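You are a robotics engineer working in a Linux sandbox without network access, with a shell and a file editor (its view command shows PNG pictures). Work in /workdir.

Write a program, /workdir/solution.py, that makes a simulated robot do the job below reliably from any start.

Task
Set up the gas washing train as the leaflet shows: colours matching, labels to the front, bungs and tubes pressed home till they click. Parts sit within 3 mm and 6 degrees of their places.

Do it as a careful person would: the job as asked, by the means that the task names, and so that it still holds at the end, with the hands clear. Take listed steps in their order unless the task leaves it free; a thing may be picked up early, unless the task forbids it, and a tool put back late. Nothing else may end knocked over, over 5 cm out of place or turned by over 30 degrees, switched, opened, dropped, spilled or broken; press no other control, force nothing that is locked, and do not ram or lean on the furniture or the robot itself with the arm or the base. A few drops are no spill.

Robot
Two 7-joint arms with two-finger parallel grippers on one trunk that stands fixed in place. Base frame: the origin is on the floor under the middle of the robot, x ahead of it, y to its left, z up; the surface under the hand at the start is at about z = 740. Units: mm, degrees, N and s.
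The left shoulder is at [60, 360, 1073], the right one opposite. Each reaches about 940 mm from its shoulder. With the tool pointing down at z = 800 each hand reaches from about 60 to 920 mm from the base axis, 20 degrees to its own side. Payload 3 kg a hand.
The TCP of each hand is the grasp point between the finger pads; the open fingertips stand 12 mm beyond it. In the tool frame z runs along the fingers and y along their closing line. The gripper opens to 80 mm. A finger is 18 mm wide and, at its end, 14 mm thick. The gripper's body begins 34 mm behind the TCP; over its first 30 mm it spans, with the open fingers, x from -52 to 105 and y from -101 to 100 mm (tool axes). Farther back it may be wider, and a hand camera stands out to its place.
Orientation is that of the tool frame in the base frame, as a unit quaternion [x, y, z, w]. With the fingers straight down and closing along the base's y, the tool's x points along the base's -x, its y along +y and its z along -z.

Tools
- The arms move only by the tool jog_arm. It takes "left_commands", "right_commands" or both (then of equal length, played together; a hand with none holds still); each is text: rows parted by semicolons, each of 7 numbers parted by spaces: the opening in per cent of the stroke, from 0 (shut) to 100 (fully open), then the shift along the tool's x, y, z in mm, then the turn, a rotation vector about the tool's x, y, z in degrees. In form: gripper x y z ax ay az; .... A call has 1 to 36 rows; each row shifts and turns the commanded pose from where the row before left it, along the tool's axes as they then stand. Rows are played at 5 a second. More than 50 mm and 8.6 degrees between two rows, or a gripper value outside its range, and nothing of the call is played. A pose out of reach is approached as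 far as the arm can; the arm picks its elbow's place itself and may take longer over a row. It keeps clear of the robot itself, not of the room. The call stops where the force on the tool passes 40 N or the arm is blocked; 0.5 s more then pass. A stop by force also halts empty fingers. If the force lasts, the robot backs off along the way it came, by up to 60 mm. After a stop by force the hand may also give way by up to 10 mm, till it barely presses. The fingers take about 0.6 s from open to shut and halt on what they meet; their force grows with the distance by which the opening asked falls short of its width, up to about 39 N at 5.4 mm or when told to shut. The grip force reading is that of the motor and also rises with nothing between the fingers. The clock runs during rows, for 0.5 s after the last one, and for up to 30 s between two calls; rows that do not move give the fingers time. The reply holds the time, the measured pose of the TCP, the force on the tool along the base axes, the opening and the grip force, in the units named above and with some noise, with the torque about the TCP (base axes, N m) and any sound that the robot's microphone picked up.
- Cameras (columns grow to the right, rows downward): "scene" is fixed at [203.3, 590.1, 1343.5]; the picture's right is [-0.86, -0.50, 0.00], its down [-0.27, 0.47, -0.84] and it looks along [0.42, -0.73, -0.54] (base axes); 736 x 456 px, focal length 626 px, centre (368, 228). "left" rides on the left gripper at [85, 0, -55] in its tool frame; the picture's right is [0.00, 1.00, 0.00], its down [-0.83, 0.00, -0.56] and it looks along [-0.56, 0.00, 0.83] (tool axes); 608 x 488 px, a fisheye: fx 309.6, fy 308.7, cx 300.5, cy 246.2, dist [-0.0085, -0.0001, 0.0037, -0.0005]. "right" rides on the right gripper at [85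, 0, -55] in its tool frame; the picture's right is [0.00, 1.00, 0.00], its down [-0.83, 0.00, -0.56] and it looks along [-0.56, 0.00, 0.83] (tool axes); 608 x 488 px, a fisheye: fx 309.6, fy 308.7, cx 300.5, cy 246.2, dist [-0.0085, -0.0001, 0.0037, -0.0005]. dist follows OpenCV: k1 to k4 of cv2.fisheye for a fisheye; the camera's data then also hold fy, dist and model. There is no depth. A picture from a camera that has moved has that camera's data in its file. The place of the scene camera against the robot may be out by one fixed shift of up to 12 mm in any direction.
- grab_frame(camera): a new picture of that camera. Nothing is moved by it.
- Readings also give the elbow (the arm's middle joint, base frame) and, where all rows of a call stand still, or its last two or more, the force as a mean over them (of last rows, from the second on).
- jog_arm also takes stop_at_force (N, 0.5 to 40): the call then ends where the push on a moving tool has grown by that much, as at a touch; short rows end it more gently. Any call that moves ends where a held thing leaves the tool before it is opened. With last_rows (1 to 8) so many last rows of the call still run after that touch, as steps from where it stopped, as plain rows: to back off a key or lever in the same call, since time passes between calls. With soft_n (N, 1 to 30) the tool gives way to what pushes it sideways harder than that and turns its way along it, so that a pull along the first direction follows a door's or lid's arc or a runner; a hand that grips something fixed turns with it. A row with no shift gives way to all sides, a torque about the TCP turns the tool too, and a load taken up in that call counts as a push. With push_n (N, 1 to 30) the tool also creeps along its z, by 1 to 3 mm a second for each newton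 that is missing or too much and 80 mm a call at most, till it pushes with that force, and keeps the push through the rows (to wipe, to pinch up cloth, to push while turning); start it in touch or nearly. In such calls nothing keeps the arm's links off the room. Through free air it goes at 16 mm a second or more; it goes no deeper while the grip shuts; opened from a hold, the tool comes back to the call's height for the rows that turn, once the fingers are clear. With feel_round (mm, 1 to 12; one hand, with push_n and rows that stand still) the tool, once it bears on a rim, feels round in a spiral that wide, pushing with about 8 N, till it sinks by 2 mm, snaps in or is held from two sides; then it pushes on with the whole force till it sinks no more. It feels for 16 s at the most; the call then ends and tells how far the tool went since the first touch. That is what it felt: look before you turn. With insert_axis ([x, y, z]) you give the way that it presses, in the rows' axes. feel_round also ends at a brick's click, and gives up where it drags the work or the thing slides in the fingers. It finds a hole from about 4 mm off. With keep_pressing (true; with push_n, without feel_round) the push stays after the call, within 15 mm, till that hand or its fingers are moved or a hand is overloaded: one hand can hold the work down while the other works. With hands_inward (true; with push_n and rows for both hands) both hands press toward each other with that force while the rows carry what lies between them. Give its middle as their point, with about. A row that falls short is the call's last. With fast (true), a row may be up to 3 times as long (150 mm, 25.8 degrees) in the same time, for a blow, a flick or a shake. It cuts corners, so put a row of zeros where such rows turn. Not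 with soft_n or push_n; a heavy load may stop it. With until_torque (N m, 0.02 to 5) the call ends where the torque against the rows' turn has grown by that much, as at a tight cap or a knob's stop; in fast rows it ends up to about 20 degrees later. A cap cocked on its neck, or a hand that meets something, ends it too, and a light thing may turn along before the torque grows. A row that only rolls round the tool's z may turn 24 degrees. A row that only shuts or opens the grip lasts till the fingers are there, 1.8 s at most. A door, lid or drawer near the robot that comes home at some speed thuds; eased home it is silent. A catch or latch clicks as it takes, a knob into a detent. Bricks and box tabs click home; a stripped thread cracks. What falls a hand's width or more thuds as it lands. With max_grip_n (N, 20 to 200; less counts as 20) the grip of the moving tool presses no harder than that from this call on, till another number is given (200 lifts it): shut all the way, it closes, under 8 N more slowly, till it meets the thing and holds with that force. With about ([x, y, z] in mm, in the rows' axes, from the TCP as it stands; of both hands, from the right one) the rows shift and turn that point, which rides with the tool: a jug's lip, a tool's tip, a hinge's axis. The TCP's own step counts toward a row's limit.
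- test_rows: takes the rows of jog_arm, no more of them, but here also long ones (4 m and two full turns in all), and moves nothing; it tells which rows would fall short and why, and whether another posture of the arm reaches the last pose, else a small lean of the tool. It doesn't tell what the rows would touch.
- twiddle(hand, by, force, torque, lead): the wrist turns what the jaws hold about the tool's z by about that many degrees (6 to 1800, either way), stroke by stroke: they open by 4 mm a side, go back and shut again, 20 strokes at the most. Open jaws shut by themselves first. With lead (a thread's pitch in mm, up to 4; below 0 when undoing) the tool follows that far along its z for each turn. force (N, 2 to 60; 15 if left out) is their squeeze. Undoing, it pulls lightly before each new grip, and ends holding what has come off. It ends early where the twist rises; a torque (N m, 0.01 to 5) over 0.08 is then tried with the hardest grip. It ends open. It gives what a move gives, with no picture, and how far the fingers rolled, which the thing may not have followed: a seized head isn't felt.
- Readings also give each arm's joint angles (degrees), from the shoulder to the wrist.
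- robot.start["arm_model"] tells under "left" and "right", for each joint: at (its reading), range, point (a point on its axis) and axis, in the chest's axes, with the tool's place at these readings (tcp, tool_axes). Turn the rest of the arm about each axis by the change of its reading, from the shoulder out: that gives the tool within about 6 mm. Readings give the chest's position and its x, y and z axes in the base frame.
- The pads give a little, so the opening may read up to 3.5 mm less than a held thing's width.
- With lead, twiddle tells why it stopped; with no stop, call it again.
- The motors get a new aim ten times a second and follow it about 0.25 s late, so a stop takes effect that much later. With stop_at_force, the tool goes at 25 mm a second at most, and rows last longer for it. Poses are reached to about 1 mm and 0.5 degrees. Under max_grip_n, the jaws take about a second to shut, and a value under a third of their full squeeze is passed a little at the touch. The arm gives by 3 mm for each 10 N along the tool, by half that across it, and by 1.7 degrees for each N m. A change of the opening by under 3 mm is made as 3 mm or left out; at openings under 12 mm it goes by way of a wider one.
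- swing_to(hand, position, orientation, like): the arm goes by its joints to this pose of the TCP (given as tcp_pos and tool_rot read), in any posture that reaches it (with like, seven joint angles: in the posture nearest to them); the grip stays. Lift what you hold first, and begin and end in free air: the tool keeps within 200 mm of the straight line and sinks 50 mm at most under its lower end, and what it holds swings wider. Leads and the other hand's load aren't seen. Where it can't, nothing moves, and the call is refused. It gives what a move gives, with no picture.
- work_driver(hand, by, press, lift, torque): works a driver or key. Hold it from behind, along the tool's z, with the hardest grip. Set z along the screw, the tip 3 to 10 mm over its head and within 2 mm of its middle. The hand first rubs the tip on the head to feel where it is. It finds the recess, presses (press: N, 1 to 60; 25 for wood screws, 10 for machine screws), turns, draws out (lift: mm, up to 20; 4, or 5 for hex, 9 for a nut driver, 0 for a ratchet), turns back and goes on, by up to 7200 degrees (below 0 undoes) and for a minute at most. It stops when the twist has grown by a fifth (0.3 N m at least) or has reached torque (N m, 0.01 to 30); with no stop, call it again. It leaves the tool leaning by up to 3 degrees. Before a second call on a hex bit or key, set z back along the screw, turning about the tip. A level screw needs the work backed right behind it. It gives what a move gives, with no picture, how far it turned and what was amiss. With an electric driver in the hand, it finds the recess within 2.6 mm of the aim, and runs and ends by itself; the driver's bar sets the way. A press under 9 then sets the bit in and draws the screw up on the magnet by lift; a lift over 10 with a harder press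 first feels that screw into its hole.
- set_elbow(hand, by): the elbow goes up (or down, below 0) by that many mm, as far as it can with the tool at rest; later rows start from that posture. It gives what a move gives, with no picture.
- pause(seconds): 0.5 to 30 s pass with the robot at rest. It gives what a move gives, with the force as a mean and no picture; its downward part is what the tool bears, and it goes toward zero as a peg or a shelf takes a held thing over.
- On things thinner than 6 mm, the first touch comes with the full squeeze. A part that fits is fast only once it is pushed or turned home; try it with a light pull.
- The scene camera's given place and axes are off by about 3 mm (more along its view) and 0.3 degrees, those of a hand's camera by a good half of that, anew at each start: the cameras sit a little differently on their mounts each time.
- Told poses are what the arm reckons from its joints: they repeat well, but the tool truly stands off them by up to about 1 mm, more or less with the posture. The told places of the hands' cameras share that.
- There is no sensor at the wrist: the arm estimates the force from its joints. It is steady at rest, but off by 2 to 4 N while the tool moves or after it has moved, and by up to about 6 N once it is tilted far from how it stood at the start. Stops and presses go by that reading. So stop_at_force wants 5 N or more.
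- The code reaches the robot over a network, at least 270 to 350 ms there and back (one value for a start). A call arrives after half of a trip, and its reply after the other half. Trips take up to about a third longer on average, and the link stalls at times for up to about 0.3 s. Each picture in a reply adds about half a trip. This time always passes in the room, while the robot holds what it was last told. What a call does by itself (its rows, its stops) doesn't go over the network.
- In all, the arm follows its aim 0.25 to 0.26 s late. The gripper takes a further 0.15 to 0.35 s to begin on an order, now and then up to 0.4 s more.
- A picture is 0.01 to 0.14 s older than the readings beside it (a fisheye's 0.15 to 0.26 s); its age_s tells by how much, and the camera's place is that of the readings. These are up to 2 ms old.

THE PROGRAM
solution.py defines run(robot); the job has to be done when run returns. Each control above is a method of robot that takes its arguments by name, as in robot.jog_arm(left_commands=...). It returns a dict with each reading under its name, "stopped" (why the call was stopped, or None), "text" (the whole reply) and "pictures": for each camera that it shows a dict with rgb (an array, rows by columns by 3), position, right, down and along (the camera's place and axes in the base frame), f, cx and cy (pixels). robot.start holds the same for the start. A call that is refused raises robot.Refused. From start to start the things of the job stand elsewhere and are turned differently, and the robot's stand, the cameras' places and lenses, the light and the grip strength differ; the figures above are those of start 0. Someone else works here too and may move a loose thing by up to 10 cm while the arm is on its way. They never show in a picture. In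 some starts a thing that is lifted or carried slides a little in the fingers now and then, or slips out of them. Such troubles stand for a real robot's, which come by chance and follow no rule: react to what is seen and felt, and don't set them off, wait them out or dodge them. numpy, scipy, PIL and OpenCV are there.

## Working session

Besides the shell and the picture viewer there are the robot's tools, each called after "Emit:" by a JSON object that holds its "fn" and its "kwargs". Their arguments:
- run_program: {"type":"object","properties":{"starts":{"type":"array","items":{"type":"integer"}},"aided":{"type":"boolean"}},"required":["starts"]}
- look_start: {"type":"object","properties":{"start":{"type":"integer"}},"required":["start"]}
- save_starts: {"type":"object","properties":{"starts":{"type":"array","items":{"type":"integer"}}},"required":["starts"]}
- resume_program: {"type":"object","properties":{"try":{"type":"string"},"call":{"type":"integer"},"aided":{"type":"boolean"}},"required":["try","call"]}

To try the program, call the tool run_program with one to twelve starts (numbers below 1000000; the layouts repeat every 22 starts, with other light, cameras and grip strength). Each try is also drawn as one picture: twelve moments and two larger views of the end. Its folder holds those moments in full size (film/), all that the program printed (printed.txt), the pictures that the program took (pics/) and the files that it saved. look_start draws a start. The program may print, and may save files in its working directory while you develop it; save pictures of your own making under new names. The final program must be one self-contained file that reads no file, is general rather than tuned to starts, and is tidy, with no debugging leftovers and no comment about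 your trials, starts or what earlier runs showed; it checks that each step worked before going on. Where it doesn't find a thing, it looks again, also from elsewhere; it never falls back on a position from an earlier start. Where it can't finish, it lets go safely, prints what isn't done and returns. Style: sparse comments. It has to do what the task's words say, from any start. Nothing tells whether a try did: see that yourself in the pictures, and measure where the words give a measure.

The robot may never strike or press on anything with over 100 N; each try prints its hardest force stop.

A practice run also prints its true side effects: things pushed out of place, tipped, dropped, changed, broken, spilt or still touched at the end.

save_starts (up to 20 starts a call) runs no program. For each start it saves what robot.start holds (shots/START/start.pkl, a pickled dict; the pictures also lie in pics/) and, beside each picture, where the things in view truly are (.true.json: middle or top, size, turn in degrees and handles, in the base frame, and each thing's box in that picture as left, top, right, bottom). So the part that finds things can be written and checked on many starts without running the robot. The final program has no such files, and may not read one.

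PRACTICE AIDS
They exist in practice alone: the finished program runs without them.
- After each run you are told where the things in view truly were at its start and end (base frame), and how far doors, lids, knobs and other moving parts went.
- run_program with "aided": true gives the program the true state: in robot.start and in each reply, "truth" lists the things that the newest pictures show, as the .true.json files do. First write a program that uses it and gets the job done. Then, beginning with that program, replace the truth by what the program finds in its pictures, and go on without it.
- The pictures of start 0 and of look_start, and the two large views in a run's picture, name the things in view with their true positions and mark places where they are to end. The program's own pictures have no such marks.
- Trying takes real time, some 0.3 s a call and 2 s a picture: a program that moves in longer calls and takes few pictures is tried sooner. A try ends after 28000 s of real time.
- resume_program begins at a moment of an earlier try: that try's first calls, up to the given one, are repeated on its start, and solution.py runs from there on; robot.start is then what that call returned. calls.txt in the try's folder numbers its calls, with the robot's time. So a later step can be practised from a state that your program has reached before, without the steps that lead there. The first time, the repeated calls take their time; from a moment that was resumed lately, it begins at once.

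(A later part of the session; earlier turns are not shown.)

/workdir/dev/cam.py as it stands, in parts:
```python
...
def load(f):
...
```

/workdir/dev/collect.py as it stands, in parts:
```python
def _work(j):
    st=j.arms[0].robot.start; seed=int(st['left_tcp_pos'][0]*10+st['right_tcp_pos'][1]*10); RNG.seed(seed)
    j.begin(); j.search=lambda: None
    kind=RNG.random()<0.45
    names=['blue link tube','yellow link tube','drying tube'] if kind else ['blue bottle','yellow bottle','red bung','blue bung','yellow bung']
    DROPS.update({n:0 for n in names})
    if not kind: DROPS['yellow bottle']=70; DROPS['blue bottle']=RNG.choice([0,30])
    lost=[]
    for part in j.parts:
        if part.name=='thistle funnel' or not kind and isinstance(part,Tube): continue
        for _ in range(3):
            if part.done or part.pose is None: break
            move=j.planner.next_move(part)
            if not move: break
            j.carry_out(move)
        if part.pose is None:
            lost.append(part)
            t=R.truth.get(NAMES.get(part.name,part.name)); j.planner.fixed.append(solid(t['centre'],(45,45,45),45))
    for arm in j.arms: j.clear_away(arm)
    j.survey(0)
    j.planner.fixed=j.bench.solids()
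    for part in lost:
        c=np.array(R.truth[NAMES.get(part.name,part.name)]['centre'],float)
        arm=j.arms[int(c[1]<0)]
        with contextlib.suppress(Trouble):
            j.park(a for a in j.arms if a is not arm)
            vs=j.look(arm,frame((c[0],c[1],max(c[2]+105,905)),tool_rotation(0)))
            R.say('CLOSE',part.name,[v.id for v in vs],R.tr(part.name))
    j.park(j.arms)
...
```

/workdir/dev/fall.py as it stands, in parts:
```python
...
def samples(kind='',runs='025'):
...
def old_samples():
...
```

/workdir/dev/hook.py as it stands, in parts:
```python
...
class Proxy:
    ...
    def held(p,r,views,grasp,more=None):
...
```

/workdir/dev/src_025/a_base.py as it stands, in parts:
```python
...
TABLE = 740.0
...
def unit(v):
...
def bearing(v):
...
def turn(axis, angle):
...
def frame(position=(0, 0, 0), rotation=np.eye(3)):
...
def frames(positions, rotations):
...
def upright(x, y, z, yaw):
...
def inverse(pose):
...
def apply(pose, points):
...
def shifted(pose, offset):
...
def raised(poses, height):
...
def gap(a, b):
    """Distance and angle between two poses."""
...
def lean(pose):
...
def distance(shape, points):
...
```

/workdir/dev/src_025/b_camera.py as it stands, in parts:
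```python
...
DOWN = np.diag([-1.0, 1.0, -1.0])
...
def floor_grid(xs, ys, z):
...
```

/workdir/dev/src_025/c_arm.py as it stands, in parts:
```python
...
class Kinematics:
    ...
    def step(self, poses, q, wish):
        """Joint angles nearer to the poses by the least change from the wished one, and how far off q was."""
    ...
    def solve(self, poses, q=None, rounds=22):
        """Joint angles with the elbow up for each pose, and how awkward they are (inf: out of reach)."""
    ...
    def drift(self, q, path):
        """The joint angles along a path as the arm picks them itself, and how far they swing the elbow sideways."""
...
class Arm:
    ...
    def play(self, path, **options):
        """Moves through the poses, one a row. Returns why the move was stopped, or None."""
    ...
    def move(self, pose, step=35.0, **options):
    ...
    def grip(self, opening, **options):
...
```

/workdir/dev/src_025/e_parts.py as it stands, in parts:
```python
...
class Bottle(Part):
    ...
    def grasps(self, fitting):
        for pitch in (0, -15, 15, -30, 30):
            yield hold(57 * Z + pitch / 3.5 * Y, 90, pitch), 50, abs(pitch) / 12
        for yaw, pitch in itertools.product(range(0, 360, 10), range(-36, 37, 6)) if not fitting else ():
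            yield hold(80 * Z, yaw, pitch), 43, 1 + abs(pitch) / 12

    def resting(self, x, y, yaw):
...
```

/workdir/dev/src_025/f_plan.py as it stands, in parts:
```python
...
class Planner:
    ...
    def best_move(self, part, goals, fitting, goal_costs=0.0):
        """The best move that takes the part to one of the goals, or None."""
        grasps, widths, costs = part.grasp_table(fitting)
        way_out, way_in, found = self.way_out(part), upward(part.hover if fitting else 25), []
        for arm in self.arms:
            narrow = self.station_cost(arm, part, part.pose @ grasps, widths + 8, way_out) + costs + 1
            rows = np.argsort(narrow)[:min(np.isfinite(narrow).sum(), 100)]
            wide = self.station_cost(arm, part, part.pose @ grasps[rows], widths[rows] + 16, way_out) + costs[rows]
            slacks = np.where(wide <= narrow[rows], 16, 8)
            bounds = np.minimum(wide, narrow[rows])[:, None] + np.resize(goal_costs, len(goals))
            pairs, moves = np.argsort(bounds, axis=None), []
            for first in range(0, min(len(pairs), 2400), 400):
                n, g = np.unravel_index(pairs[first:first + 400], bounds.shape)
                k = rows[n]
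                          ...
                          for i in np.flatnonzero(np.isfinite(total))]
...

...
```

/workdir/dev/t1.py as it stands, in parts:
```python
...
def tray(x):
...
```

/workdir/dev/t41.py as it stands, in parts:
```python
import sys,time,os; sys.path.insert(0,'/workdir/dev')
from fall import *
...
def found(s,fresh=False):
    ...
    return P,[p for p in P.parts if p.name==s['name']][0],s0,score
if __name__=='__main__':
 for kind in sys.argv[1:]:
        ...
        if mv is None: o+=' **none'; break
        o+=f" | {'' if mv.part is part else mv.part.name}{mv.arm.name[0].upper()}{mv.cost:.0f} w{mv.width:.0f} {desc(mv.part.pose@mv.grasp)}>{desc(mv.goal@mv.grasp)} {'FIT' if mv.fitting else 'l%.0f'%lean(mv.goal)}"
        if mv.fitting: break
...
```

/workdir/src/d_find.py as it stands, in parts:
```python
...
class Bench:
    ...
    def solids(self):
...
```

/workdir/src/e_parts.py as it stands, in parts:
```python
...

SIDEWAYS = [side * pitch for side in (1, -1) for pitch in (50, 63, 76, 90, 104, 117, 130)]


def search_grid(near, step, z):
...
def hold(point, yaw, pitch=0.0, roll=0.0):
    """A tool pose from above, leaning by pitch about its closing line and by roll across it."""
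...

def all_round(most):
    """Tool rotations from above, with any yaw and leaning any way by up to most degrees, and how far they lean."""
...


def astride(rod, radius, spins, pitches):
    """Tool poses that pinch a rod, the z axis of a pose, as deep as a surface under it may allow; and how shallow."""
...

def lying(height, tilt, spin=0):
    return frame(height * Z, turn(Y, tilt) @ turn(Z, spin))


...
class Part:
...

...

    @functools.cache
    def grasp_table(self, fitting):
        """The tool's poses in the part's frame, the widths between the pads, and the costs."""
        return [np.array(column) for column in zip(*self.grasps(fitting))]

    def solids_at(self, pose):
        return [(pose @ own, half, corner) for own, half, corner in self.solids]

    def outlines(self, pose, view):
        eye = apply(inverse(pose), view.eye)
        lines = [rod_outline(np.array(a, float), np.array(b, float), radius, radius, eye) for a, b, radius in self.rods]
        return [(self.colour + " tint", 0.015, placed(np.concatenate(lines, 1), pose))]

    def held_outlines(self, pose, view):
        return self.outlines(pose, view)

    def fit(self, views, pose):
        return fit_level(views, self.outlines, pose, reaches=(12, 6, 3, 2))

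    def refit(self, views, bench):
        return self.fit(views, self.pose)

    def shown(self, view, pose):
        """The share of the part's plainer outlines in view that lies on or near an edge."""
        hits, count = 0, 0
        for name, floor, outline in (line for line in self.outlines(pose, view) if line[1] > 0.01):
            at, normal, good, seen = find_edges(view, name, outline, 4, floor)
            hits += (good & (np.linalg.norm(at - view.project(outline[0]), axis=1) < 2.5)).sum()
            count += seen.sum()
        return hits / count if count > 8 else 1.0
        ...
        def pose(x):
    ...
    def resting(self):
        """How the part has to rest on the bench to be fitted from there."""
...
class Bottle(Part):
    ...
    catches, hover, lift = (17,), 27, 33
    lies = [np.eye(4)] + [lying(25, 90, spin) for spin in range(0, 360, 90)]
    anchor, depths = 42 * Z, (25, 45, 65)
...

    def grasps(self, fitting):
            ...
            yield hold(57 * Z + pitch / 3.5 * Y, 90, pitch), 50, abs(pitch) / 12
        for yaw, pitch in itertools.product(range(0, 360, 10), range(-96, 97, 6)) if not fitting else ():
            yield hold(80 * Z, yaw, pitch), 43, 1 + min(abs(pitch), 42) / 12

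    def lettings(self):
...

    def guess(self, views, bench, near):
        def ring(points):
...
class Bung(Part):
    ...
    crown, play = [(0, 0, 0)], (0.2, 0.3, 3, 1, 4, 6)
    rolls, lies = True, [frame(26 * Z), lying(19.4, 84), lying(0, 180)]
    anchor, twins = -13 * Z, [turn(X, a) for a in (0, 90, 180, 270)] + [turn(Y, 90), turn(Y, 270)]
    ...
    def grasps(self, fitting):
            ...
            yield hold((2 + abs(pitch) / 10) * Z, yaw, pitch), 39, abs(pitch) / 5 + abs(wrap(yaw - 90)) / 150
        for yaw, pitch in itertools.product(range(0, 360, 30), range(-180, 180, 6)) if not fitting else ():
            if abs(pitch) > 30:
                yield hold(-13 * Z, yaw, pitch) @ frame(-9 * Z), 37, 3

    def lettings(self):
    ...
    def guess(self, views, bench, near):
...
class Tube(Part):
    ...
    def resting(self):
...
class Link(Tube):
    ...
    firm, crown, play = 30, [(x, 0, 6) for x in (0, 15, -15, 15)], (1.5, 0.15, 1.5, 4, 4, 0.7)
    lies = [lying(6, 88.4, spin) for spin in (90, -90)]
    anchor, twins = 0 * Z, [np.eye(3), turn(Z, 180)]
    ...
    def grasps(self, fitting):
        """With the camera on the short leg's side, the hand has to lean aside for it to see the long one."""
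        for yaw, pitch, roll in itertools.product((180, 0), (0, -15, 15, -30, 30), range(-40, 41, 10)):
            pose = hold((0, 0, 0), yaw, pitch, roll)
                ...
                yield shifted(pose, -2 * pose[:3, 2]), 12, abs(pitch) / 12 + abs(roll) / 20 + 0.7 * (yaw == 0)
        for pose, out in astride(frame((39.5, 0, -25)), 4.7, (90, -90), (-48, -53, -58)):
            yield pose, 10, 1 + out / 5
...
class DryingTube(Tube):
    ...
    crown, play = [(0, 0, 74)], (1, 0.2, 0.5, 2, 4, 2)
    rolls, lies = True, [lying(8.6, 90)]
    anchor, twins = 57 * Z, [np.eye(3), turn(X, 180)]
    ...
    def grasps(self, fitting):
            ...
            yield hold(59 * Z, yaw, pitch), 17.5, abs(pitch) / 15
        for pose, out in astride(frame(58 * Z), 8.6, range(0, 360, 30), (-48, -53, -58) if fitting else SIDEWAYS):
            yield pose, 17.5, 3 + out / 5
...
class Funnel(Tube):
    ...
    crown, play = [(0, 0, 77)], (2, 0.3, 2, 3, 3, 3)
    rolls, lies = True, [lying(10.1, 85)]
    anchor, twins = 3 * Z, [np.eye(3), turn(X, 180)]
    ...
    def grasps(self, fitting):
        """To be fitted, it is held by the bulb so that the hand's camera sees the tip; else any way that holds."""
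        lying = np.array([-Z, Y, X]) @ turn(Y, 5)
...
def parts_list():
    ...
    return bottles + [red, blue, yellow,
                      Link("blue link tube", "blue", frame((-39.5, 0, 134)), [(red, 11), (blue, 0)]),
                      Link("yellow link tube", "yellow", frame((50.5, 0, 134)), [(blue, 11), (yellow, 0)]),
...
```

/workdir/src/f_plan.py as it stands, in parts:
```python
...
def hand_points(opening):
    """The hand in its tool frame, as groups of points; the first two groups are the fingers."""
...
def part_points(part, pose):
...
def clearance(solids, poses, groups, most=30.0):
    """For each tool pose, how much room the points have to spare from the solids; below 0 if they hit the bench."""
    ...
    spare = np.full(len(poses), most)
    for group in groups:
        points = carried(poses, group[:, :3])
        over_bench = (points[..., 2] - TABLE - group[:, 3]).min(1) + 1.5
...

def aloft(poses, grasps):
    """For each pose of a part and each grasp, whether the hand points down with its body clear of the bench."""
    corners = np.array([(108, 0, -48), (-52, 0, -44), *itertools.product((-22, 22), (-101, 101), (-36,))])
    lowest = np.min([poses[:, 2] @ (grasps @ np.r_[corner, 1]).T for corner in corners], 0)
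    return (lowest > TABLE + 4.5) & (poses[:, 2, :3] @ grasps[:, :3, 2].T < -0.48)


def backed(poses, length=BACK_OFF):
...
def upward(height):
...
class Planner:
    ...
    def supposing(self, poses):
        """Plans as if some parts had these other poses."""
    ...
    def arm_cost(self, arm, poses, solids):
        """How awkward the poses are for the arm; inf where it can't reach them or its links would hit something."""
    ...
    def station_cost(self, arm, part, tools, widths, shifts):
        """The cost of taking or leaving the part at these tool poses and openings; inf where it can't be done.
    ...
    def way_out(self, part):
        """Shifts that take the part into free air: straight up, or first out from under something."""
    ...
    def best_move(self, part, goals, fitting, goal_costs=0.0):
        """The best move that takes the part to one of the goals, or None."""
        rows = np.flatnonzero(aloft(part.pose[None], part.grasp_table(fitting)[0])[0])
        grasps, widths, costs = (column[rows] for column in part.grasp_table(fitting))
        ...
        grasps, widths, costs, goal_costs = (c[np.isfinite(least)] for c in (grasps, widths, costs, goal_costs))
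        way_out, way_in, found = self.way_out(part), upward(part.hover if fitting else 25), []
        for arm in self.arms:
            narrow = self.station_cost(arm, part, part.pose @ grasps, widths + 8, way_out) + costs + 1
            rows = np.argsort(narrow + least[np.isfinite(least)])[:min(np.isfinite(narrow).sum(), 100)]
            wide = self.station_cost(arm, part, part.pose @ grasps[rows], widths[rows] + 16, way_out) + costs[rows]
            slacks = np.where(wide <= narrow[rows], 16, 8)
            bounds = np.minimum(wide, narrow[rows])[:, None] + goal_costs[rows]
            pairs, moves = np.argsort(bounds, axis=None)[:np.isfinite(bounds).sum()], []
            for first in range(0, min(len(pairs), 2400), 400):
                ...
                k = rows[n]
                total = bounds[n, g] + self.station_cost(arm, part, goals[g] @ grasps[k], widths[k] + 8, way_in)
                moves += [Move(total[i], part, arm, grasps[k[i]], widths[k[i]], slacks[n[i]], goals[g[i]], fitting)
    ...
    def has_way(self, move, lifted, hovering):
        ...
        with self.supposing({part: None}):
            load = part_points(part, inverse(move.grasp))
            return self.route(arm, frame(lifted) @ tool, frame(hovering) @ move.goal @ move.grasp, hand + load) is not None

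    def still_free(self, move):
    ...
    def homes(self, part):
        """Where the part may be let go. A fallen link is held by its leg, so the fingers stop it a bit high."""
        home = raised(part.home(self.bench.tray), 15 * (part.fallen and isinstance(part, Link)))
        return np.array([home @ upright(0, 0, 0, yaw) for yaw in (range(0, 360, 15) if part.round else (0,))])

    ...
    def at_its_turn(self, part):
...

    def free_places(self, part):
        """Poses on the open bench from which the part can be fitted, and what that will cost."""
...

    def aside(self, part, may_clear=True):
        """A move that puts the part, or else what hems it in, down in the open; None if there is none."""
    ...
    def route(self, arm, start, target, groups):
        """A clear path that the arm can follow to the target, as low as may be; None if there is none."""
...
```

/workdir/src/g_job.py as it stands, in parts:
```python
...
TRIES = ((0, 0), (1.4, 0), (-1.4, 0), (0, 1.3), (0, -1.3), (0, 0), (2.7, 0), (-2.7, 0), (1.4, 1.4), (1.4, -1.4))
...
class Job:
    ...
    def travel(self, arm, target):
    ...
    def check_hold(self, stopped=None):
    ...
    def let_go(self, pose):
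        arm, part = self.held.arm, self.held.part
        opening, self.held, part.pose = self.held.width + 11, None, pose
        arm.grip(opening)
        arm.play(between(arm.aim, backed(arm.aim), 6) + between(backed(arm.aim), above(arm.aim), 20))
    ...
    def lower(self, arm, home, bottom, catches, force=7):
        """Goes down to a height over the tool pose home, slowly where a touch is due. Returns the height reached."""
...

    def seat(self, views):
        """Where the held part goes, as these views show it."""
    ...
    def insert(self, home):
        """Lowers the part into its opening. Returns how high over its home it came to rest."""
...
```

```bash
cd /workdir; export OMP_NUM_THREADS=1 OPENBLAS_NUM_THREADS=1; cat > dev/t42.py <<'P'
import sys; sys.path.insert(0,'/workdir/dev')
from t41 import *
def case(id,kind):
    s=[s for s in list(samples(kind))+[s for s in old_samples() if kind in s['name']] if s['id']==id][0]
    P,part,_,_=found(s); part.fallen=True; part.shifts=0
    for p in P.parts[:P.parts.index(part)]: p.pose=P.bench.tray@p.place; p.done=True
    return P,part
def why(P,part,pose,fitting,shifts,rows=None):
    g,w,c=part.grasp_table(fitting); ok=aloft(pose[None],g)[0] if rows is None else rows
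    rows=np.flatnonzero(ok); tools=pose@g[rows]; print(' aloft',len(rows))
    tb=np.array([clearance([],t[None],hand_points(x+8))[0] for t,x in zip(tools,w[rows])]); print(' table ok',(tb>=0).sum())
    for arm in P.arms:
        so=P.solids(arm,part); cl=np.array([clearance(so,t[None],hand_points(x+8))[0] for t,x in zip(tools,w[rows])]); ac=P.arm_cost(arm,tools,so); ik=arm.kinematics.solve(tools)[1]
        sc=P.station_cost(arm,part,tools,w[rows]+8,shifts)
        print(' ',arm.name,'clear',(cl>0).sum(),cl.max().round(1),'ik',np.isfinite(ik).sum(),'arm',np.isfinite(ac).sum(),'both',((cl>0)&np.isfinite(ac)).sum(),'station',np.isfinite(sc).sum(),sc.min().round(1))
    ok=ok.copy(); ok[rows[tb<0]]=False
    return ok
if __name__=='__main__':
  for id,kind in (('70','blue link'),('73','blue link'),('70','drying'),('79','red bung')):
    P,part=case(id,kind); print(id,kind,'tray',P.bench.tray[:2,3],'rack',P.bench.rack[:2,3],bearing(P.bench.rack[:,0]),'leaflet',P.bench.leaflet[:2,3],'part',part.pose[:3,3],bearing(part.pose[:,2]))
    ok=why(P,part,part.pose,True,P.way_out(part)) if kind!='red bung' else None
    if ok is not None: print(' home'); why(P,part,P.homes(part)[0],True,upward(part.hover),ok)
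    print(' any'); why(P,part,part.pose,False,P.way_out(part)); print(' places',len(P.free_places(part)[0]))
P
python3 dev/t42.py 2>&1 | cut -c1-200
```

```text
70 blue link tray [585.   10.4] rack [782.1  -6. ] -94.200764002479 leaflet [951.   3.] part [752.3 272.8 746. ] -131.13384149957963
 aloft 12
 table ok 9
  left clear 9 29.5 ik 12 arm 12 both 9 station 9 1.0
  right clear 9 29.5 ik 0 arm 0 both 0 station 0 inf
 home
 aloft 9
 table ok 9
  left clear 9 4.5 ik 0 arm 0 both 0 station 0 inf
  right clear 9 4.5 ik 0 arm 0 both 0 station 0 inf
 any
 aloft 482
 table ok 153
  left clear 102 30.0 ik 291 arm 291 both 66 station 64 0.0
  right clear 102 30.0 ik 0 arm 0 both 0 station 0 inf
 places 0
73 blue link tray [584.9  10.6] rack [735.1   8.4] -89.94757323246482 leaflet [978.   9.] part [606.  246.3 746. ] 9.066250360701838
 aloft 12
 table ok 9
  left clear 9 24.6 ik 12 arm 12 both 9 station 9 0.0
  right clear 9 24.6 ik 0 arm 0 both 0 station 0 inf
 home
 aloft 9
 table ok 9
  left clear 1 0.3 ik 3 arm 3 both 1 station 0 inf
  right clear 1 0.3 ik 2 arm 2 both 1 station 0 inf
 any
 aloft 482
 table ok 153
  left clear 101 30.0 ik 337 arm 337 both 84 station 84 0.0
  right clear 101 30.0 ik 150 arm 113 both 20 station 16 0.5
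 places 0
70 drying tray [585.   10.4] rack [782.1  -6. ] -94.200764002479 leaflet [951.   3.] part [711.2  13.  748.6] -95.85370107592084
 aloft 12
 table ok 9
  left clear 0 -9.2 ik 0 arm 0 both 0 station 0 inf
  right clear 0 -9.2 ik 12 arm 12 both 0 station 0 inf
 home
 aloft 9
 table ok 9
  left clear 0 -11.8 ik 9 arm 9 both 0 station 0 inf
  right clear 0 -11.8 ik 0 arm 0 both 0 station 0 inf
 any
 aloft 184
 table ok 144
  left clear 0 -8.3 ik 132 arm 42 both 0 station 0 inf
  right clear 0 -8.3 ik 115 arm 78 both 0 station 0 inf
 places 78
79 red bung tray [585.3  59.3] rack [673.2  62.2] -95.20640865568983 leaflet [948. 141.] part [793.4 320.  759.4] 90.89417751312618
 any
 aloft 37
 table ok 29
  left clear 0 -2.8 ik 27 arm 19 both 0 station 0 inf
  right clear 0 -2.8 ik 0 arm 0 both 0 station 0 inf
 places 7957
```

```bash
cd /workdir; export OMP_NUM_THREADS=1 OPENBLAS_NUM_THREADS=1; cat > dev/t43.py <<'P'
import sys; sys.path.insert(0,'/workdir/dev')
from t42 import *
P,part=case('70','blue link')
for arm in P.arms[:1]: print(arm.kinematics.low,arm.kinematics.high)
rng=np.random.default_rng(0)
print(sorted({(round(pickle.load(open(f'dev/cache/w{l}.pkl','rb'))[0]['tray'][0,3]/5)*5,round(pickle.load(open(f'dev/cache/w{l}.pkl','rb'))[0]['tray'][1,3]/10)*10) for l in range(22)}))
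for link in P.parts[6:8]:
 for spin in (90,-90):
  for pitch in (-40,-48,-58):
    g=[t for t,o in astride(frame((39.5,0,-25)),4.7,(spin,),(pitch,))][1]
    tool=raised(P.bench.tray@link.place,15)@g; o=f'{link.name[:4]} {spin} {pitch} z{tool[:3,2]}'
    for arm in P.arms:
        K=arm.kinematics; q0,c0=K.solve([tool]); q,c=K.solve([tool]*60,K.low+(K.high-K.low)*rng.random((60,7))*(1,1,0,1,1,1,1)-K.low*(0,0,1,0,0,0,0),60)
        k=np.argmin(c+np.abs(q[:,2])/20); o+=f' | {c0[0]:.1f} {c[k]:.1f} {q[k].round().astype(int).tolist()}'
    print(o)
P
python3 dev/t43.py 2>&1 | cut -c1-200
```

```text
[-159.  -94. -159.   30. -159.    6. -204.] [159.  94. 159. 169. 159. 174. 114.]
[(585, -40), (585, 10), (585, 60), (635, -40), (635, 10), (635, 60), (685, 10), (685, 60)]
blue 90 -40 z[ 0.6  0.  -0.8] | inf inf [-63, -94, 101, 121, 105, 43, -8] | inf inf [-63, -94, 101, 119, 103, 43, -5]
blue 90 -48 z[ 0.7  0.  -0.7] | inf inf [21, 26, 15, 121, -109, 32, 114] | inf inf [26, 28, 12, 119, -106, 32, 114]
blue 90 -58 z[ 0.8  0.  -0.5] | inf inf [-62, -94, 110, 119, 115, 18, -11] | inf inf [-159, -30, -120, 165, -155, 93, 114]
blue -90 -40 z[-0.6 -0.  -0.8] | 0.0 0.0 [27, 55, 0, 63, 17, 98, -156] | 0.0 0.0 [29, 58, 0, 58, 18, 100, -154]
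blue -90 -48 z[-0.7 -0.  -0.7] | 0.1 0.1 [26, 65, 0, 47, 21, 112, -154] | 0.7 0.7 [27, 72, 0, 35, 22, 116, -151]
blue -90 -58 z[-0.8 -0.  -0.5] | inf inf [22, 91, 22, 30, 10, 140, -141] | inf inf [31, 82, -29, 30, 56, 128, 114]
yell 90 -40 z[ 0.6  0.  -0.8] | 1.1 1.3 [41, 33, 0, 110, -78, 26, 111] | inf inf [52, 25, -27, 124, -104, 8, -204]
yell 90 -48 z[ 0.7  0.  -0.7] | inf inf [87, 56, -41, 86, 152, 6, -89] | inf inf [-159, -94, -17, 169, -99, 135, -204]
yell 90 -58 z[ 0.8  0.  -0.5] | inf inf [-64, -94, 108, 110, 91, 18, 13] | inf inf [-62, -94, 110, 126, 131, 22, -29]
yell -90 -40 z[-0.6 -0.  -0.8] | inf inf [31, 80, 7, 30, 15, 115, -143] | 0.0 0.0 [23, 48, 0, 76, 14, 94, -161]
yell -90 -48 z[-0.7 -0.  -0.7] | inf inf [-125, -94, 40, 112, -159, 174, -141] | 0.0 0.0 [22, 56, 0, 64, 16, 106, -161]
yell -90 -58 z[-0.8 -0.  -0.5] | inf inf [159, -94, -75, 45, -60, 127, -113] | 0.3 0.3 [20, 70, 0, 42, 20, 123, -157]
```

```bash
cd /workdir; export OMP_NUM_THREADS=1 OPENBLAS_NUM_THREADS=1; cat > dev/t43.py <<'P'
import sys; sys.path.insert(0,'/workdir/dev')
from t42 import *
P,part=case('70','blue link')
print(pickle.load(open('shots/0/start.pkl','rb'))['arm_model']['left']['range'])
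def solve2(K,poses):
    q,c=K.solve(poses)
    for k in range(60):
        push=np.clip(q,K.low+8,K.high-8)-q
        q,e=K.step(np.array(poses),q,np.radians(push)*2*(k<56))
    return q,e
for tx in (585,635,685):
 for link in P.parts[6:8]:
  for spin,pitch in ((90,-42),(90,-48),(-90,-42)):
    g=[t for t,o in astride(frame((39.5,0,-25)),4.7,(spin,),(pitch,))][1]
    o=f'{tx} {link.name[:4]} {spin} {pitch}'
    for arm in P.arms:
        K=arm.kinematics; tools=[raised(upright(tx,10,740,-90)@link.place,h)@g for h in (15,100)]; q,e=solve2(K,tools)
        sway=K.drift(q[0],[])[1][0]
        o+=f' | {np.isfinite(K.solve(tools)[1]).astype(int)} {(e<0.004).astype(int)} {q[0].round().astype(int).tolist()} s{sway:.0f} q3 {q[1,2]:.0f}'
    print(o)
P
python3 dev/t43.py 2>&1 | cut -c1-200
```

```text
[[-164.0, 164.0], [-99.0, 99.0], [-164.0, 164.0], [6.0, 174.0], [-164.0, 164.0], [-33.0, 179.0], [-209.0, 119.0]]
585 blue 90 -42 | [0 1] [0 1] [-16, 41, 55, 122, -110, 48, 114] s141 q3 -3 | [0 1] [0 1] [36, 27, 0, 118, -93, 23, 114] s1 q3 -3
585 blue 90 -48 | [0 0] [1 0] [-33, 74, 77, 127, -134, 78, 106] s256 q3 9 | [0 0] [1 0] [-30, 74, 77, 125, -133, 79, 106] s252 q3 -5
585 blue -90 -42 | [1 1] [1 1] [27, 57, 0, 60, 18, 101, -156] s1 q3 0 | [1 1] [1 1] [28, 60, 0, 54, 19, 103, -154] s1 q3 0
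585 yell 90 -42 | [1 1] [1 1] [70, 37, -32, 112, -62, 13, 107] s76 q3 -3 | [0 1] [1 1] [-42, 60, 74, 132, -124, 63, 106] s236 q3 -5
585 yell 90 -48 | [0 1] [0 1] [88, 47, -52, 113, -55, 6, 111] s139 q3 -34 | [0 0] [1 0] [-44, 69, 77, 135, -135, 72, 106] s262 q3 54
585 yell -90 -42 | [0 0] [0 0] [26, 79, 25, 30, 0, 116, -141] s4 q3 27 | [1 1] [1 1] [22, 50, 0, 73, 15, 97, -161] s1 q3 0
635 blue 90 -42 | [0 1] [0 1] [48, 32, -19, 112, -85, 12, 114] s43 q3 -4 | [1 1] [1 1] [54, 35, -24, 111, -78, 11, 112] s56 q3 -4
635 blue 90 -48 | [0 1] [1 1] [-28, 67, 71, 118, -129, 67, 106] s222 q3 -5 | [0 1] [1 1] [-25, 67, 71, 116, -128, 68, 106] s217 q3 -18
635 blue -90 -42 | [0 0] [0 0] [21, 80, 20, 30, 0, 121, -149] s3 q3 22 | [0 0] [0 0] [25, 89, 21, 30, 1, 129, -147] s4 q3 23
635 yell 90 -42 | [1 1] [1 1] [46, 38, -9, 102, -73, 21, 106] s22 q3 -4 | [0 1] [1 1] [-34, 52, 65, 122, -118, 51, 106] s187 q3 -5
635 yell 90 -48 | [0 1] [1 1] [74, 46, -41, 105, -61, 8, 110] s105 q3 -7 | [0 0] [1 1] [-39, 63, 72, 125, -131, 63, 106] s229 q3 54
635 yell -90 -42 | [0 0] [0 0] [64, 76, 159, 30, 159, 151, 114] s4 q3 69 | [1 1] [1 1] [20, 64, 0, 47, 14, 108, -160] s0 q3 0
685 blue 90 -42 | [1 1] [1 1] [37, 37, -11, 104, -81, 14, 107] s25 q3 -5 | [1 1] [1 1] [41, 38, -13, 103, -75, 14, 104] s31 q3 -5
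685 blue 90 -48 | [0 1] [1 1] [-20, 59, 61, 108, -123, 55, 106] s174 q3 -9 | [0 1] [1 1] [-4, 47, 43, 104, -112, 43, 113] s109 q3 -6
685 blue -90 -42 | [0 0] [0 0] [51, 94, -38, 30, -53, 174, -204] s6 q3 159 | [0 0] [0 0] [29, 82, 159, 30, -145, 123, -153] s4 q3 159
685 yell 90 -42 | [1 1] [1 1] [44, 43, -10, 94, -65, 20, 97] s23 q3 -4 | [0 1] [1 1] [-12, 39, 38, 111, -107, 32, 108] s94 q3 -2
685 yell 90 -48 | [1 1] [1 1] [58, 46, -27, 95, -66, 14, 106] s66 q3 -5 | [0 1] [1 1] [-32, 57, 64, 115, -127, 53, 106] s188 q3 20
685 yell -90 -42 | [0 0] [0 0] [54, 67, 159, 30, 159, 140, 114] s4 q3 159 | [0 0] [0 0] [37, 94, -144, 131, -159, 174, -154] s250 q3 62
```

```bash
cd /workdir; python3 - <<'P'
def sub(f,a,b,n=1):
    s=open(f).read(); assert s.count(a)>=1,(f,a); open(f,'w').write(s.replace(a,b,n))
def cut(f,a,b,new):
    s=open(f).read(); i=s.index(a); j=s.index(b,i); open(f,'w').write(s[:i]+new+s[j:])
F='src/f_plan.py'; G='src/g_job.py'; E='src/e_parts.py'
sub(E,'''SIDEWAYS = [side * pitch for side in (1, -1) for pitch in (50, 63, 76, 90, 104, 117, 130)]

''','''# A round stretch of a part that the fingers may pinch: how far behind its middle the TCP may stay, how far askew.
Grip = collections.namedtuple("Grip", "centre axis radius half backs skew cost")

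''')
cut(E,'def all_round(','def lying(','''@functools.cache
def slants():
    """Tool rotations from above with any yaw and many a lean, and how far they lean."""
    ways = itertools.product(np.arange(0, 360, 7.5), range(-30, 55, 7), (0, -8, 8, -17, 17, -28, 28))
    rotations = np.array([hold((0, 0, 0), yaw, pitch + 2 * (pitch < 0), roll)[:3, :3] for yaw, pitch, roll in ways])
    return rotations, np.degrees(np.arccos(np.minimum(-rotations[:, 2, 2], 1)))


def lying_hold(point, radius, yaw, pitch):
    """A tool pose that pinches a rod along z, of this radius, as deep as the bench under it allows."""
    tool = hold(point, yaw, pitch)
    return shifted(tool, (radius - np.abs(turn(Y, pitch)[0]) @ (9, 0, 12) - 0.7) * unit(tool[:3, 2] * (1, 1, 0)))


''')
sub(E,"range(-30, 55, 7), (0,","range(-28, 57, 7), (0,")
sub(E,"pitch + 2 * (pitch < 0), roll","pitch, roll")
cut(E,'''    @functools.cache
    def grasp_table''','    def solids_at','''    def grasp_table(self, fitting):
        """The tool's poses in the part's frame, the widths between the pads, and the costs."""
        rows = list(self.grasps(fitting))
        if not fitting and (self.fallen or lean(self.pose) > 15):
            rows += [row for grip in self.grips for row in self.pinches(grip)]
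        return [np.array(column) for column in zip(*rows)]

    def pinches(self, grip):
        """Ways to pick the part up from however it lies."""
        centre, axis = apply(self.pose, grip.centre), self.pose[:3, :3] @ grip.axis
        rotations, leans = turn(Z, bearing(axis)) @ slants()[0], slants()[1]
        skews = np.arcsin(np.minimum(np.abs(rotations[:, :, 1] @ axis), 0.99))
        askew = np.minimum((2 * grip.radius + 18 * np.sin(skews)) / np.cos(skews),
                           2 * grip.radius * np.cos(skews) + 2 * grip.half * np.sin(skews))
        widths = 2 * grip.radius + 4 * np.maximum((askew - 2 * grip.radius) // 4, 0)
        sunk = np.abs(rotations[:, 2]) @ (9, grip.radius + 18, 12) + 0.7 - (centre[2] - TABLE)
        least = np.maximum(sunk / -rotations[:, 2, 2], grip.backs[0])
        for backs in (least, least + 3.5):
            tools = inverse(self.pose) @ frames(centre - backs[:, None] * rotations[:, :, 2], Rotation.from_matrix(rotations))
            costs = grip.cost + leans / 20 + backs / 10 + (np.degrees(skews) / (0.55 * grip.skew)) ** 2
            usable = (np.degrees(skews) < grip.skew) & (backs < grip.backs[1])
            yield from zip(tools[usable], widths[usable], costs[usable])

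    def swivelled(self, grasps, share=1.0):
        """The grasps as they are when the part is fitted."""
        return grasps

''')
sub(E,'''        for yaw, pitch in itertools.product(range(0, 360, 10), range(-96, 97, 6)) if not fitting else ():
            yield hold(80 * Z, yaw, pitch), 43, 1 + min(abs(pitch), 42) / 12
''','''        for yaw, pitch in itertools.product(range(0, 360, 10), range(-36, 37, 6)) if not fitting else ():
            yield hold(80 * Z, yaw, pitch), 43, 1 + abs(pitch) / 12
''')
sub(E,'''    lies = [np.eye(4)] + [lying(25''','''    grips = [Grip(80 * Z, Z, 21.5, 4, (0, 3), 12, 1)]
    lies = [np.eye(4)] + [lying(25''')
sub(E,'''        for yaw, pitch in itertools.product(range(0, 360, 30), range(-180, 180, 6)) if not fitting else ():
            if abs(pitch) > 30:
                yield hold(-13 * Z, yaw, pitch) @ frame(-9 * Z), 37, 3
''','')
sub(E,'''    rolls, lies = True, [frame(26 * Z)''','''    grips = [Grip(-13 * Z, Z, 18.5, 13, (8, 12), 50, 0), Grip(-13 * Z, X, 13, 0, (5, 8), 10, 2)]
    rolls, lies = True, [frame(26 * Z)''')
cut(E,'''        for pose, out in astride(frame((39.5, 0, -25))''','''    def guess(''','''        for yaw, pitch in itertools.product((90, -90), (-48, -54)) if lean(self.pose) > 45 else ():
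            yield lying_hold((39.5, 0, -25), 5.2, yaw, pitch), 10, 2 + 2 * (not fitting)

    def swivelled(self, grasps, share=1.0):
        """Held by the long leg's collar, the link is turned about that till the leg is near the fingers' line."""
        slant = np.degrees(np.arcsin(grasps[:, 1, 2]))
        angles = share * (27 * np.sign(slant) - slant) * (np.abs(grasps[:, 0, 1]) > 0.95)
        collars = np.tile((39.5, 0, -27), (len(grasps), 1))
        return frames(collars, Rotation.from_rotvec(np.radians(angles)[:, None] * X)) @ frame(-collars[0]) @ grasps

''')
sub(E,'''    lies = [lying(6, 88.4''','''    grips = [Grip(0 * Z, X, 6, 25, (2, 10), 30, 0), Grip((39.5, 0, -27), Z, 5, 3, (2, 10), 14, 2),
             Grip((-39.5, 0, -27), Z, 5, 3, (2, 10), 14, 2), Grip((39.5, 0, -60), Z, 3, 20, (2, 11), 14, 3),
             Grip((39.5, 0, -92), Z, 3, 20, (2, 11), 14, 4)]
    lies = [lying(6, 88.4''')
cut(E,'''        for pose, out in astride(frame(58 * Z)''','''    def guess(''','''        for yaw, pitch in itertools.product(range(0, 360, 30), (-45, -51)):
            yield lying_hold(58 * Z, 8.6, yaw, pitch), 17.5, 4

''')
sub(E,'''    rolls, lies = True, [lying(8.6''','''    grips = [Grip(57 * Z, Z, 8.6, 17, (2, 10), 65, 0), Grip(3 * Z, Z, 5, 3, (2, 10), 45, 3), Grip(-18 * Z, Z, 3, 12, (2, 10), 30, 4)]
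    rolls, lies = True, [lying(8.6''')
cut(E,'''        """To be fitted, it is held by the bulb''','''    def guess(''','''        """It is held by the bulb so that the hand's camera sees the tip."""
        for roll, pitch in itertools.product((0, -5, 5), (42, 38)):
            rotation = turn(Y, -85) @ turn(X, roll) @ DOWN @ turn(Y, pitch)
            yield frame(62 * Z, rotation) @ frame(-(2 + abs(roll) / 1.4) * Z), 31, abs(roll) / 7 + (43 - pitch) / 4 + 2 * (not fitting)

''')
sub(E,'''    rolls, lies = True, [lying(10.1''','''    grips = [Grip(62 * Z, Z, 15.5, 11, (2, 9.5), 62, 0), Grip(3 * Z, Z, 5, 3, (2, 10), 14, 2)]
    grips += [Grip(z * Z, Z, 3, 10, (2, 11), 14, 2 - z / 25) for z in (-25, -45, -60)]
    rolls, lies = True, [lying(10.1''')
# planner
cut(F,'''        rows = np.flatnonzero(aloft(part.pose[None]''','''        way_out, way_in, found''','''        grasps, widths, costs = part.grasp_table(fitting)
        rows = aloft(part.pose[None], grasps)[0]
        rows[rows] = clearance(part.solids, grasps[rows], hand_points(0)[2:]) > -5
        grasps, widths, costs = grasps[rows], widths[rows], costs[rows]
        finals = part.swivelled(grasps) if fitting else grasps
        fits = aloft(goals, finals).T
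        least = np.where(fits, goal_costs, np.inf).min(1)
''')
sub(F,'''            rows = np.argsort(narrow + least[np.isfinite(least)])[:min(np.isfinite(narrow).sum(), 100)]
''','''            rows = np.argsort(narrow + least)[:min(np.isfinite(narrow + least).sum(), 100)]
''')
sub(F,"+ goal_costs[rows]\n","+ np.where(fits[rows], goal_costs, np.inf)\n")
sub(F,"goals[g] @ grasps[k], widths[k] + 8, way_in)","goals[g] @ finals[k], widths[k] + 8, way_in)")
sub(F,'''            load = part_points(part, inverse(move.grasp))
            return self.route(arm, frame(lifted) @ tool, frame(hovering) @ move.goal @ move.grasp, hand + load) is not None
''','''            grasp = part.swivelled(move.grasp[None])[0] if move.fitting else move.grasp
            load = part_points(part, inverse(grasp))
            return self.route(arm, frame(lifted) @ tool, frame(hovering) @ move.goal @ grasp, hand + load) is not None
''')
cut(F,'''    def free_places(''','''    def aside(''','''    def open_places(self, part, resting):
        """Frames on the bench, well away from everything, over which the part can rest in this way."""
        solids = self.solids(None, part) + [s for p in self.parts for s in p.solids_at(self.bench.tray @ p.place)]
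        spots = floor_grid(np.arange(430, 800, 20.0), np.arange(-330, 380, 20.0), TABLE + 10).reshape(-1, 3)
        room = np.minimum(np.min([distance(shape, spots) for shape in solids], 0), 125)
        room -= 0.1 * np.linalg.norm((spots[:, :2] - (560, 0)) * (1, 0.5), axis=1)
        chosen = []
        for _ in range(12):
            chosen.append(spots[room.argmax()])
            room[np.linalg.norm(spots - chosen[-1], axis=1) < 70] = -99
        places = np.array([upright(x, y, TABLE, yaw) for x, y, _ in chosen for yaw in range(0, 360, 30)])
        return places[clearance(solids, raised(places @ resting, 8), part_points(part, np.eye(4))) > 18]

    def free_places(self, part):
        """Poses in which to let the part go on the open bench, and what it will cost to fit it from there."""
        places = self.open_places(part, part.resting())
        with self.supposing({part: raised(part.resting(), TABLE)}):
            grasps, widths, own_costs = part.grasp_table(True)
            best = np.argmin(own_costs + 99 * (clearance([], part.pose @ grasps, hand_points(widths[0] + 8)) < 0))
            homes = self.homes(part) @ part.swivelled(grasps)[best]
        tools, width, costs = places @ part.resting() @ grasps[best], widths[best], np.full(len(places), np.inf)
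        for arm in self.arms:
            with self.at_its_turn(part):
                fitting = self.station_cost(arm, part, homes, width + 8, upward(part.hover)).min()
                costs = np.minimum(costs, fitting + self.station_cost(arm, part, tools, width + 30, upward(30)))
        lettings, extras = map(np.array, zip(*part.lettings()))
        usable = np.isfinite(costs)
        return (places[usable, None] @ lettings).reshape(-1, 4, 4), (costs[usable, None] + extras).ravel()

    def stand(self, held):
        """A pose of the held link on its tip, on the open bench, in which the hand can turn about it."""
        arm, part, on_tip = held.arm, held.part, frame(-np.array(held.part.tip))
        poses = self.open_places(part, on_tip) @ on_tip
        costs = sum(self.station_cost(arm, part, poses @ part.swivelled(held.grasp[None], share), 18, upward(30))
                    for share in (0, 1))
        return poses[np.argmin(costs + [sum(gap(pose @ held.grasp, arm.aim)) / 300 for pose in poses])]

''')
sub(F,'''A fallen link is held by its leg, so the fingers stop it a bit high."""
        home = raised(part.home(self.bench.tray), 15 * (part.fallen and isinstance(part, Link)))
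''','''A lying link is taken by its leg, so the fingers stop it a bit high."""
        home = raised(part.home(self.bench.tray), 15 * (isinstance(part, Link) and lean(part.pose) > 45))
''')
sub(G,'''    def seat(self, views):''','''    def swivel(self):
        """Stands a link that is held by its leg on its tip, and turns the hand more upright about it."""
        arm, part, grasp = self.held.arm, self.held.part, self.held.grasp
        grasps = [part.swivelled(grasp[None], share)[0] for share in np.linspace(0, 1, 10)]
        if gap(grasp, grasps[-1])[1] > 1:
            stand = self.planner.stand(self.held)
            self.travel(arm, raised(stand @ grasp, 25))
            self.lower(arm, stand @ grasp, -8, (0,))
            pressed = raised(arm.aim, -4) @ inverse(grasp)
            self.held = self.held._replace(grasp=grasps[-1])
            self.check_hold(arm.play([pressed @ g for g in grasps] + [raised(pressed @ grasps[-1], z) for z in (0, 6, 30)]))

    def seat(self, views):''')
sub(G,'''        arm, part = self.held.arm, self.held.part
        for offset in TRIES:''','''        arm, part = self.held.arm, self.held.part
        self.swivel()
        for offset in TRIES:''')
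P
export OMP_NUM_THREADS=1 OPENBLAS_NUM_THREADS=1; sed -i 's/{desc(mv.goal@mv.grasp)}/{desc(mv.goal@(mv.part.swivelled(mv.grasp[None])[0] if mv.fitting else mv.grasp))}/' dev/t41.py; python3 dev/t41.py link > /tmp/a1 2>&1 & python3 dev/t41.py drying bung > /tmp/a2 2>&1; wait; cat /tmp/a1 /tmp/a2 | cut -c1-17,42-220
```

```text
Traceback (most r
  File "/workdir/ <module>
    mv=P.next_mov
  File "/workdir/, in next_move
    move = self.f
  File "/workdir/, in fitting
    return None iinstance(part, Tube) else self.best_move(part, self.homes(part), True)
                                           ~~~~~~~~~~~~~~^^^^^^^^^^^^^^^^^^^^^^^^^^^^^^
  File "/workdir/, in best_move
    finals = parttting else grasps
             ~~~~
  File "/workdir/5, in swivelled
    return framesrotvec(np.radians(angles)[:, None] * X)) @ frame(-collars[0]) @ grasps
                                                                   ~~~~~~~^^^
IndexError: indexaxis 0 with size 0
69 drying t l90  3   up+0 **none t1
70 drying t l90  0   up-0 **none t1
71 drying t l90     up+0 **none t1
73 drying t l90     up+0 **none t1
76 drying t l92     up+0 **none t1
78 drying t l90     up+0 **none t1
65 drying t l96   l81   up+0 **none t1
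66 red bung l180 0  up+0 **none t1
68 red bung l180 180  up-0 **none t1
75 blue bun l142 39  up+0 **none t1
77 yellow b l180 0  up-0 **none t1
79 red bung l84  4   up+0 **none t1
79 blue bun l84  5   up-0 **none t1
```

```bash
cd /workdir; export OMP_NUM_THREADS=1 OPENBLAS_NUM_THREADS=1; python3 - <<'P'
def sub(f,a,b,n=1):
    s=open(f).read(); assert s.count(a)>=1,(f,a); open(f,'w').write(s.replace(a,b,n))
E='src/e_parts.py'
sub(E,'''        collars = np.tile((39.5, 0, -27), (len(grasps), 1))
        return frames(collars, Rotation.from_rotvec(np.radians(angles)[:, None] * X)) @ frame(-collars[0]) @ grasps
''','''        collar = np.array([39.5, 0, -27])
        return np.reshape([frame(collar, turn(X, a)) @ frame(-collar) for a in angles], (-1, 4, 4)) @ grasps
''')
P
python3 - <<'P' 2>&1 | cut -c1-200
import sys; sys.path.insert(0,'/workdir/dev')
from t42 import *
P,part=case('66','red bung')
print(why(P,part,part.pose,False,P.way_out(part)).sum(), len(P.free_places(part)[0]))
g,w,c=part.grasp_table(False); print(len(g),set(w)); rows=aloft(part.pose[None],g)[0]; print(clearance(part.solids,g[rows],hand_points(0)[2:])[:10])
P
```

```text
 aloft 3444
 table ok 3444
  left clear 216 22.8 ik 2609 arm 2609 both 216 station 201 0.0
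  right clear 216 22.8 ik 1255 arm 1213 both 79 station 67 0.1
3444 9125
3666 {np.float64(41.0), np.float64(26.0), np.float64(37.0), np.float64(39.0)}
[-985.3 -984.  -984.  -991.6 -990.4 -990.4 -994.3 -993.9 -993.9 -993.7]
```

```bash
cd /workdir; export OMP_NUM_THREADS=1 OPENBLAS_NUM_THREADS=1; python3 - <<'P'
def sub(f,a,b,n=1):
    s=open(f).read(); assert s.count(a)>=1,(f,a); open(f,'w').write(s.replace(a,b,n))
E='src/e_parts.py'; F='src/f_plan.py'
sub(E,"[Grip(-13 * Z, Z, 18.5, 13, (8, 12), 50, 0), Grip(-13 * Z, X, 13, 0, (5, 8), 10, 2)]","[Grip(-13 * Z, Z, 18.5, 13, (8, 12), 90, 0)]")
sub(E,"4 * np.maximum((askew - 2 * grip.radius) // 4, 0)","4 * ((askew - 2 * grip.radius + 0.5) // 4)")
sub(E,"(np.degrees(skews) / (0.55 * grip.skew)) ** 2","(np.degrees(skews) / min(0.55 * grip.skew, 34)) ** 2")
sub(F,"clearance(part.solids, grasps[rows], hand_points(0)[2:]) > -5","clearance(part.solids_at(part.pose), part.pose @ grasps[rows], hand_points(0)[2:]) > -5")
P
python3 dev/t41.py link > /tmp/a1 2>&1 & python3 dev/t41.py drying bung > /tmp/a2 2>&1; wait; cat /tmp/a1 /tmp/a2 | sed -E 's/[0-9.]+ [0-9.]+ d\[.*\] //' | cut -c1-220
```

```text
69 blue lin l88  l88   up+1 | L1 w12 -179/0>-120/0 l88 | L2 w10 -30/34>-180/27 FIT t4
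Traceback (most recent call last):
  File "/workdir/dev/t41.py", line 25, in <module>
    mv=P.next_move(part)
  File "/workdir/src/f_plan.py", line 291, in next_move
    move = self.fitting(part)
  File "/workdir/src/f_plan.py", line 215, in fitting
    return None if part.fallen and not isinstance(part, Tube) else self.best_move(part, self.homes(part), True)
                                                                   ~~~~~~~~~~~~~~^^^^^^^^^^^^^^^^^^^^^^^^^^^^^^
  File "/workdir/src/f_plan.py", line 159, in best_move
    rows[rows] = clearance(part.solids_at(part.pose), part.pose @ grasps[rows], hand_points(0)[2:]) > -5
                 ~~~~~~~~~^^^^^^^^^^^^^^^^^^^^^^^^^^^^^^^^^^^^^^^^^^^^^^^^^^^^^^^^^^^^^^^^^^^^^^^^^
  File "/workdir/src/f_plan.py", line 50, in clearance
    radius = np.linalg.norm(points[0] - middles[0], axis=1).max() + group[0, 3]
                            ~~~~~~^^^
IndexError: index 0 is out of bounds for axis 0 with size 0
69 drying t l90  l83   up+0 **none t3
70 drying t l90  l90   up-0 **none t2
71 drying t l90  l90   up+0 **none t2
73 drying t l90  l90   up+0 **none t1
76 drying t l92  l94   up+0 | R6 w33 172/11>-46/6 l90 | R4 w18 0/45>165/45 FIT t7
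78 drying t l90  l90   up+0 **none t5
65 drying t l96  l81   up+0 **none t3bash:  8843 Killed                     python3 dev/t41.py drying bung > /tmp/a2 2>&1
```

```bash
cd /workdir; export OMP_NUM_THREADS=1 OPENBLAS_NUM_THREADS=1; python3 - <<'P'
def sub(f,a,b,n=1):
    s=open(f).read(); assert s.count(a)>=1,(f,a); open(f,'w').write(s.replace(a,b,n))
E='src/e_parts.py'; F='src/f_plan.py'
sub(F,"    for group in groups:\n        points = carried","    for group in groups if len(poses) else ():\n        points = carried")
sub(F,'''def aloft(poses, grasps):
    """For each pose of a part and each grasp, whether the hand points down with its body clear of the bench."""
    corners = np.array([(108, 0, -48), (-52, 0, -44), *itertools.product((-22, 22), (-101, 101), (-36,))])
    lowest = np.min([poses[:, 2] @ (grasps @ np.r_[corner, 1]).T for corner in corners], 0)
    return (lowest > TABLE + 4.5) & (poses[:, 2, :3] @ grasps[:, :3, 2].T < -0.48)
''','''def aloft(poses, grasps):
    """For each pose of a part and each grasp, whether the hand points down with its body clear of the bench."""
    corners = np.array([(108, 0, -48), (-52, 0, -44), *itertools.product((-22, 22), (-101, 101), (-36,))])
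    ups, which = np.unique(poses[:, 2].round(3), axis=0, return_inverse=True)
    lowest = np.min([ups @ (grasps @ np.r_[corner, 1]).T for corner in corners], 0)
    return ((lowest > TABLE + 4.5) & (ups[:, :3] @ grasps[:, :3, 2].T < -0.48))[which.ravel()]
''')
sub(F,'''        least = np.where(fits, goal_costs, np.inf).min(1)
''','''        least = np.array([np.where(row, goal_costs, np.inf).min() for row in fits])
''')
P
cat > /tmp/q.py <<'P'
import sys; sys.path.insert(0,'/workdir/dev')
from t42 import *
for id,kind in [(i,'drying') for i in ('69','70','71','73','78')]+[('75','blue bung'),('79','blue bung')]:
    P,part=case(id,kind); g,w,c=part.grasp_table(False); rows=aloft(part.pose[None],g)[0]; g,w=g[rows],w[rows]; o=''
    r0=P.bench.rack.copy()
    for sh in (0,45,120):
        P.bench.rack=shifted(r0,sh*X); P.fixed=P.bench.solids()
        cl=np.concatenate([clearance(P.solids(None,part),part.pose@g[w==x],hand_points(x+8)) for x in set(w)]); o+=f' {cl.max():.0f}({(cl>0).sum()})'
    print(id,kind,'tray',P.bench.tray[:2,3].round(),'rack',r0[:2,3].round(),round(bearing(r0[:,0])),'leaf',P.bench.leaflet[0,3],'part',apply(part.pose,part.anchor).round(),round(bearing(part.pose[:,2])),o)
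P
python3 dev/t41.py link bung > /tmp/a1 2>&1 & python3 /tmp/q.py > /tmp/a2 2>&1; wait; cat /tmp/a1 /tmp/a2 | sed -E 's/[0-9.]+ [0-9.]+ d\[.*\] //' | cut -c1-220
```

```text
69 blue lin l88  l88   up+1 | L1 w12 -179/0>-120/0 l88 | L2 w10 -30/34>-180/27 FIT t5
69 yellow l l139 l140  up-1 **none t4
70 blue lin l88  l88   up-1 | L5 w10 -131/34>0/27 FIT t1
70 yellow l l90  l88   up-1 | L6 w10 10/7>-180/7 l88 | L3 w10 0/34>0/27 FIT t13
71 blue lin l88  l88   up-1 | L4 w10 -118/34>0/27 FIT t3
73 blue lin l88  l88   up+1 | L2 w10 9/34>-180/27 FIT t3
73 yellow l l150 l149  up-1 **none t4
76 blue lin l88  l88   up-1 | L5 w10 -109/34>0/27 FIT t4
76 yellow l l88  l88   up-1 | L7 w10 -145/7>-38/7 l88 | L3 w10 -30/34>0/27 FIT t8
78 blue lin l88  l88   up-1 | L4 w10 -86/34>0/27 FIT t6
78 yellow l l91  l88   up-1 | L5 w10 -86/34>0/27 FIT t6
65 blue lin l145 l144  up-1 **none t3
66 red bung l180 l180  up+0 | R13 w37 1/16>66/58 l108 | R5 w37 60/0>60/54 l30 | R2 w39 -30/0>0/0 FIT t31
68 red bung l180 l180  up-0 | L12 w37 -123/28>-30/56 l96 | L5 w37 -30/0>-0/54 l30 | L1 w39 -90/0>0/0 FIT t19
75 blue bun l142 l139  up+0 **none t5
77 yellow b l180 l180  up-0 | R12 w37 141/28>-5/56 l96 | R5 w37 -0/0>-0/54 l30 | R2 w39 -90/0>0/0 FIT t25
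79 red bung l84  l84   up+0 | L12 w45 -134/17>-12/52 l30 | L2 w39 -30/0>0/0 FIT t11
79 blue bun l84  l85   up-0 **none t8
69 drying tray [635.  59.] rack [810. 133.] -88 leaf 969.0 part [710.  18. 756.] 82  -1(0) 11(74) 16(104)
70 drying tray [585.  10.] rack [782.  -6.] -94 leaf 951.0 part [705. -44. 749.] -96  -5(0) 16(153) 30(571)
71 drying tray [685.  10.] rack [881.  26.] -79 leaf 1083.0 part [762.  72. 749.] 178  2(4) 14(218) 30(947)
73 drying tray [585.  11.] rack [735.   8.] -90 leaf 978.0 part [658. -16. 749.] -75  -8(0) -4(0) 14(10)
78 drying tray [586.  10.] rack [756.  29.] -100 leaf 963.0 part [616. -29. 778.] -122  -2(0) 9(96) 24(289)
75 blue bung tray [684.  60.] rack [878.  99.] -96 leaf 1068.0 part [674. -29. 770.] 179  -4(0) -4(0) -4(0)
79 blue bung tray [585.  59.] rack [673.  62.] -95 leaf 948.0 part [585. -34. 764.] -90  -8(0) -8(0) -8(0)
```

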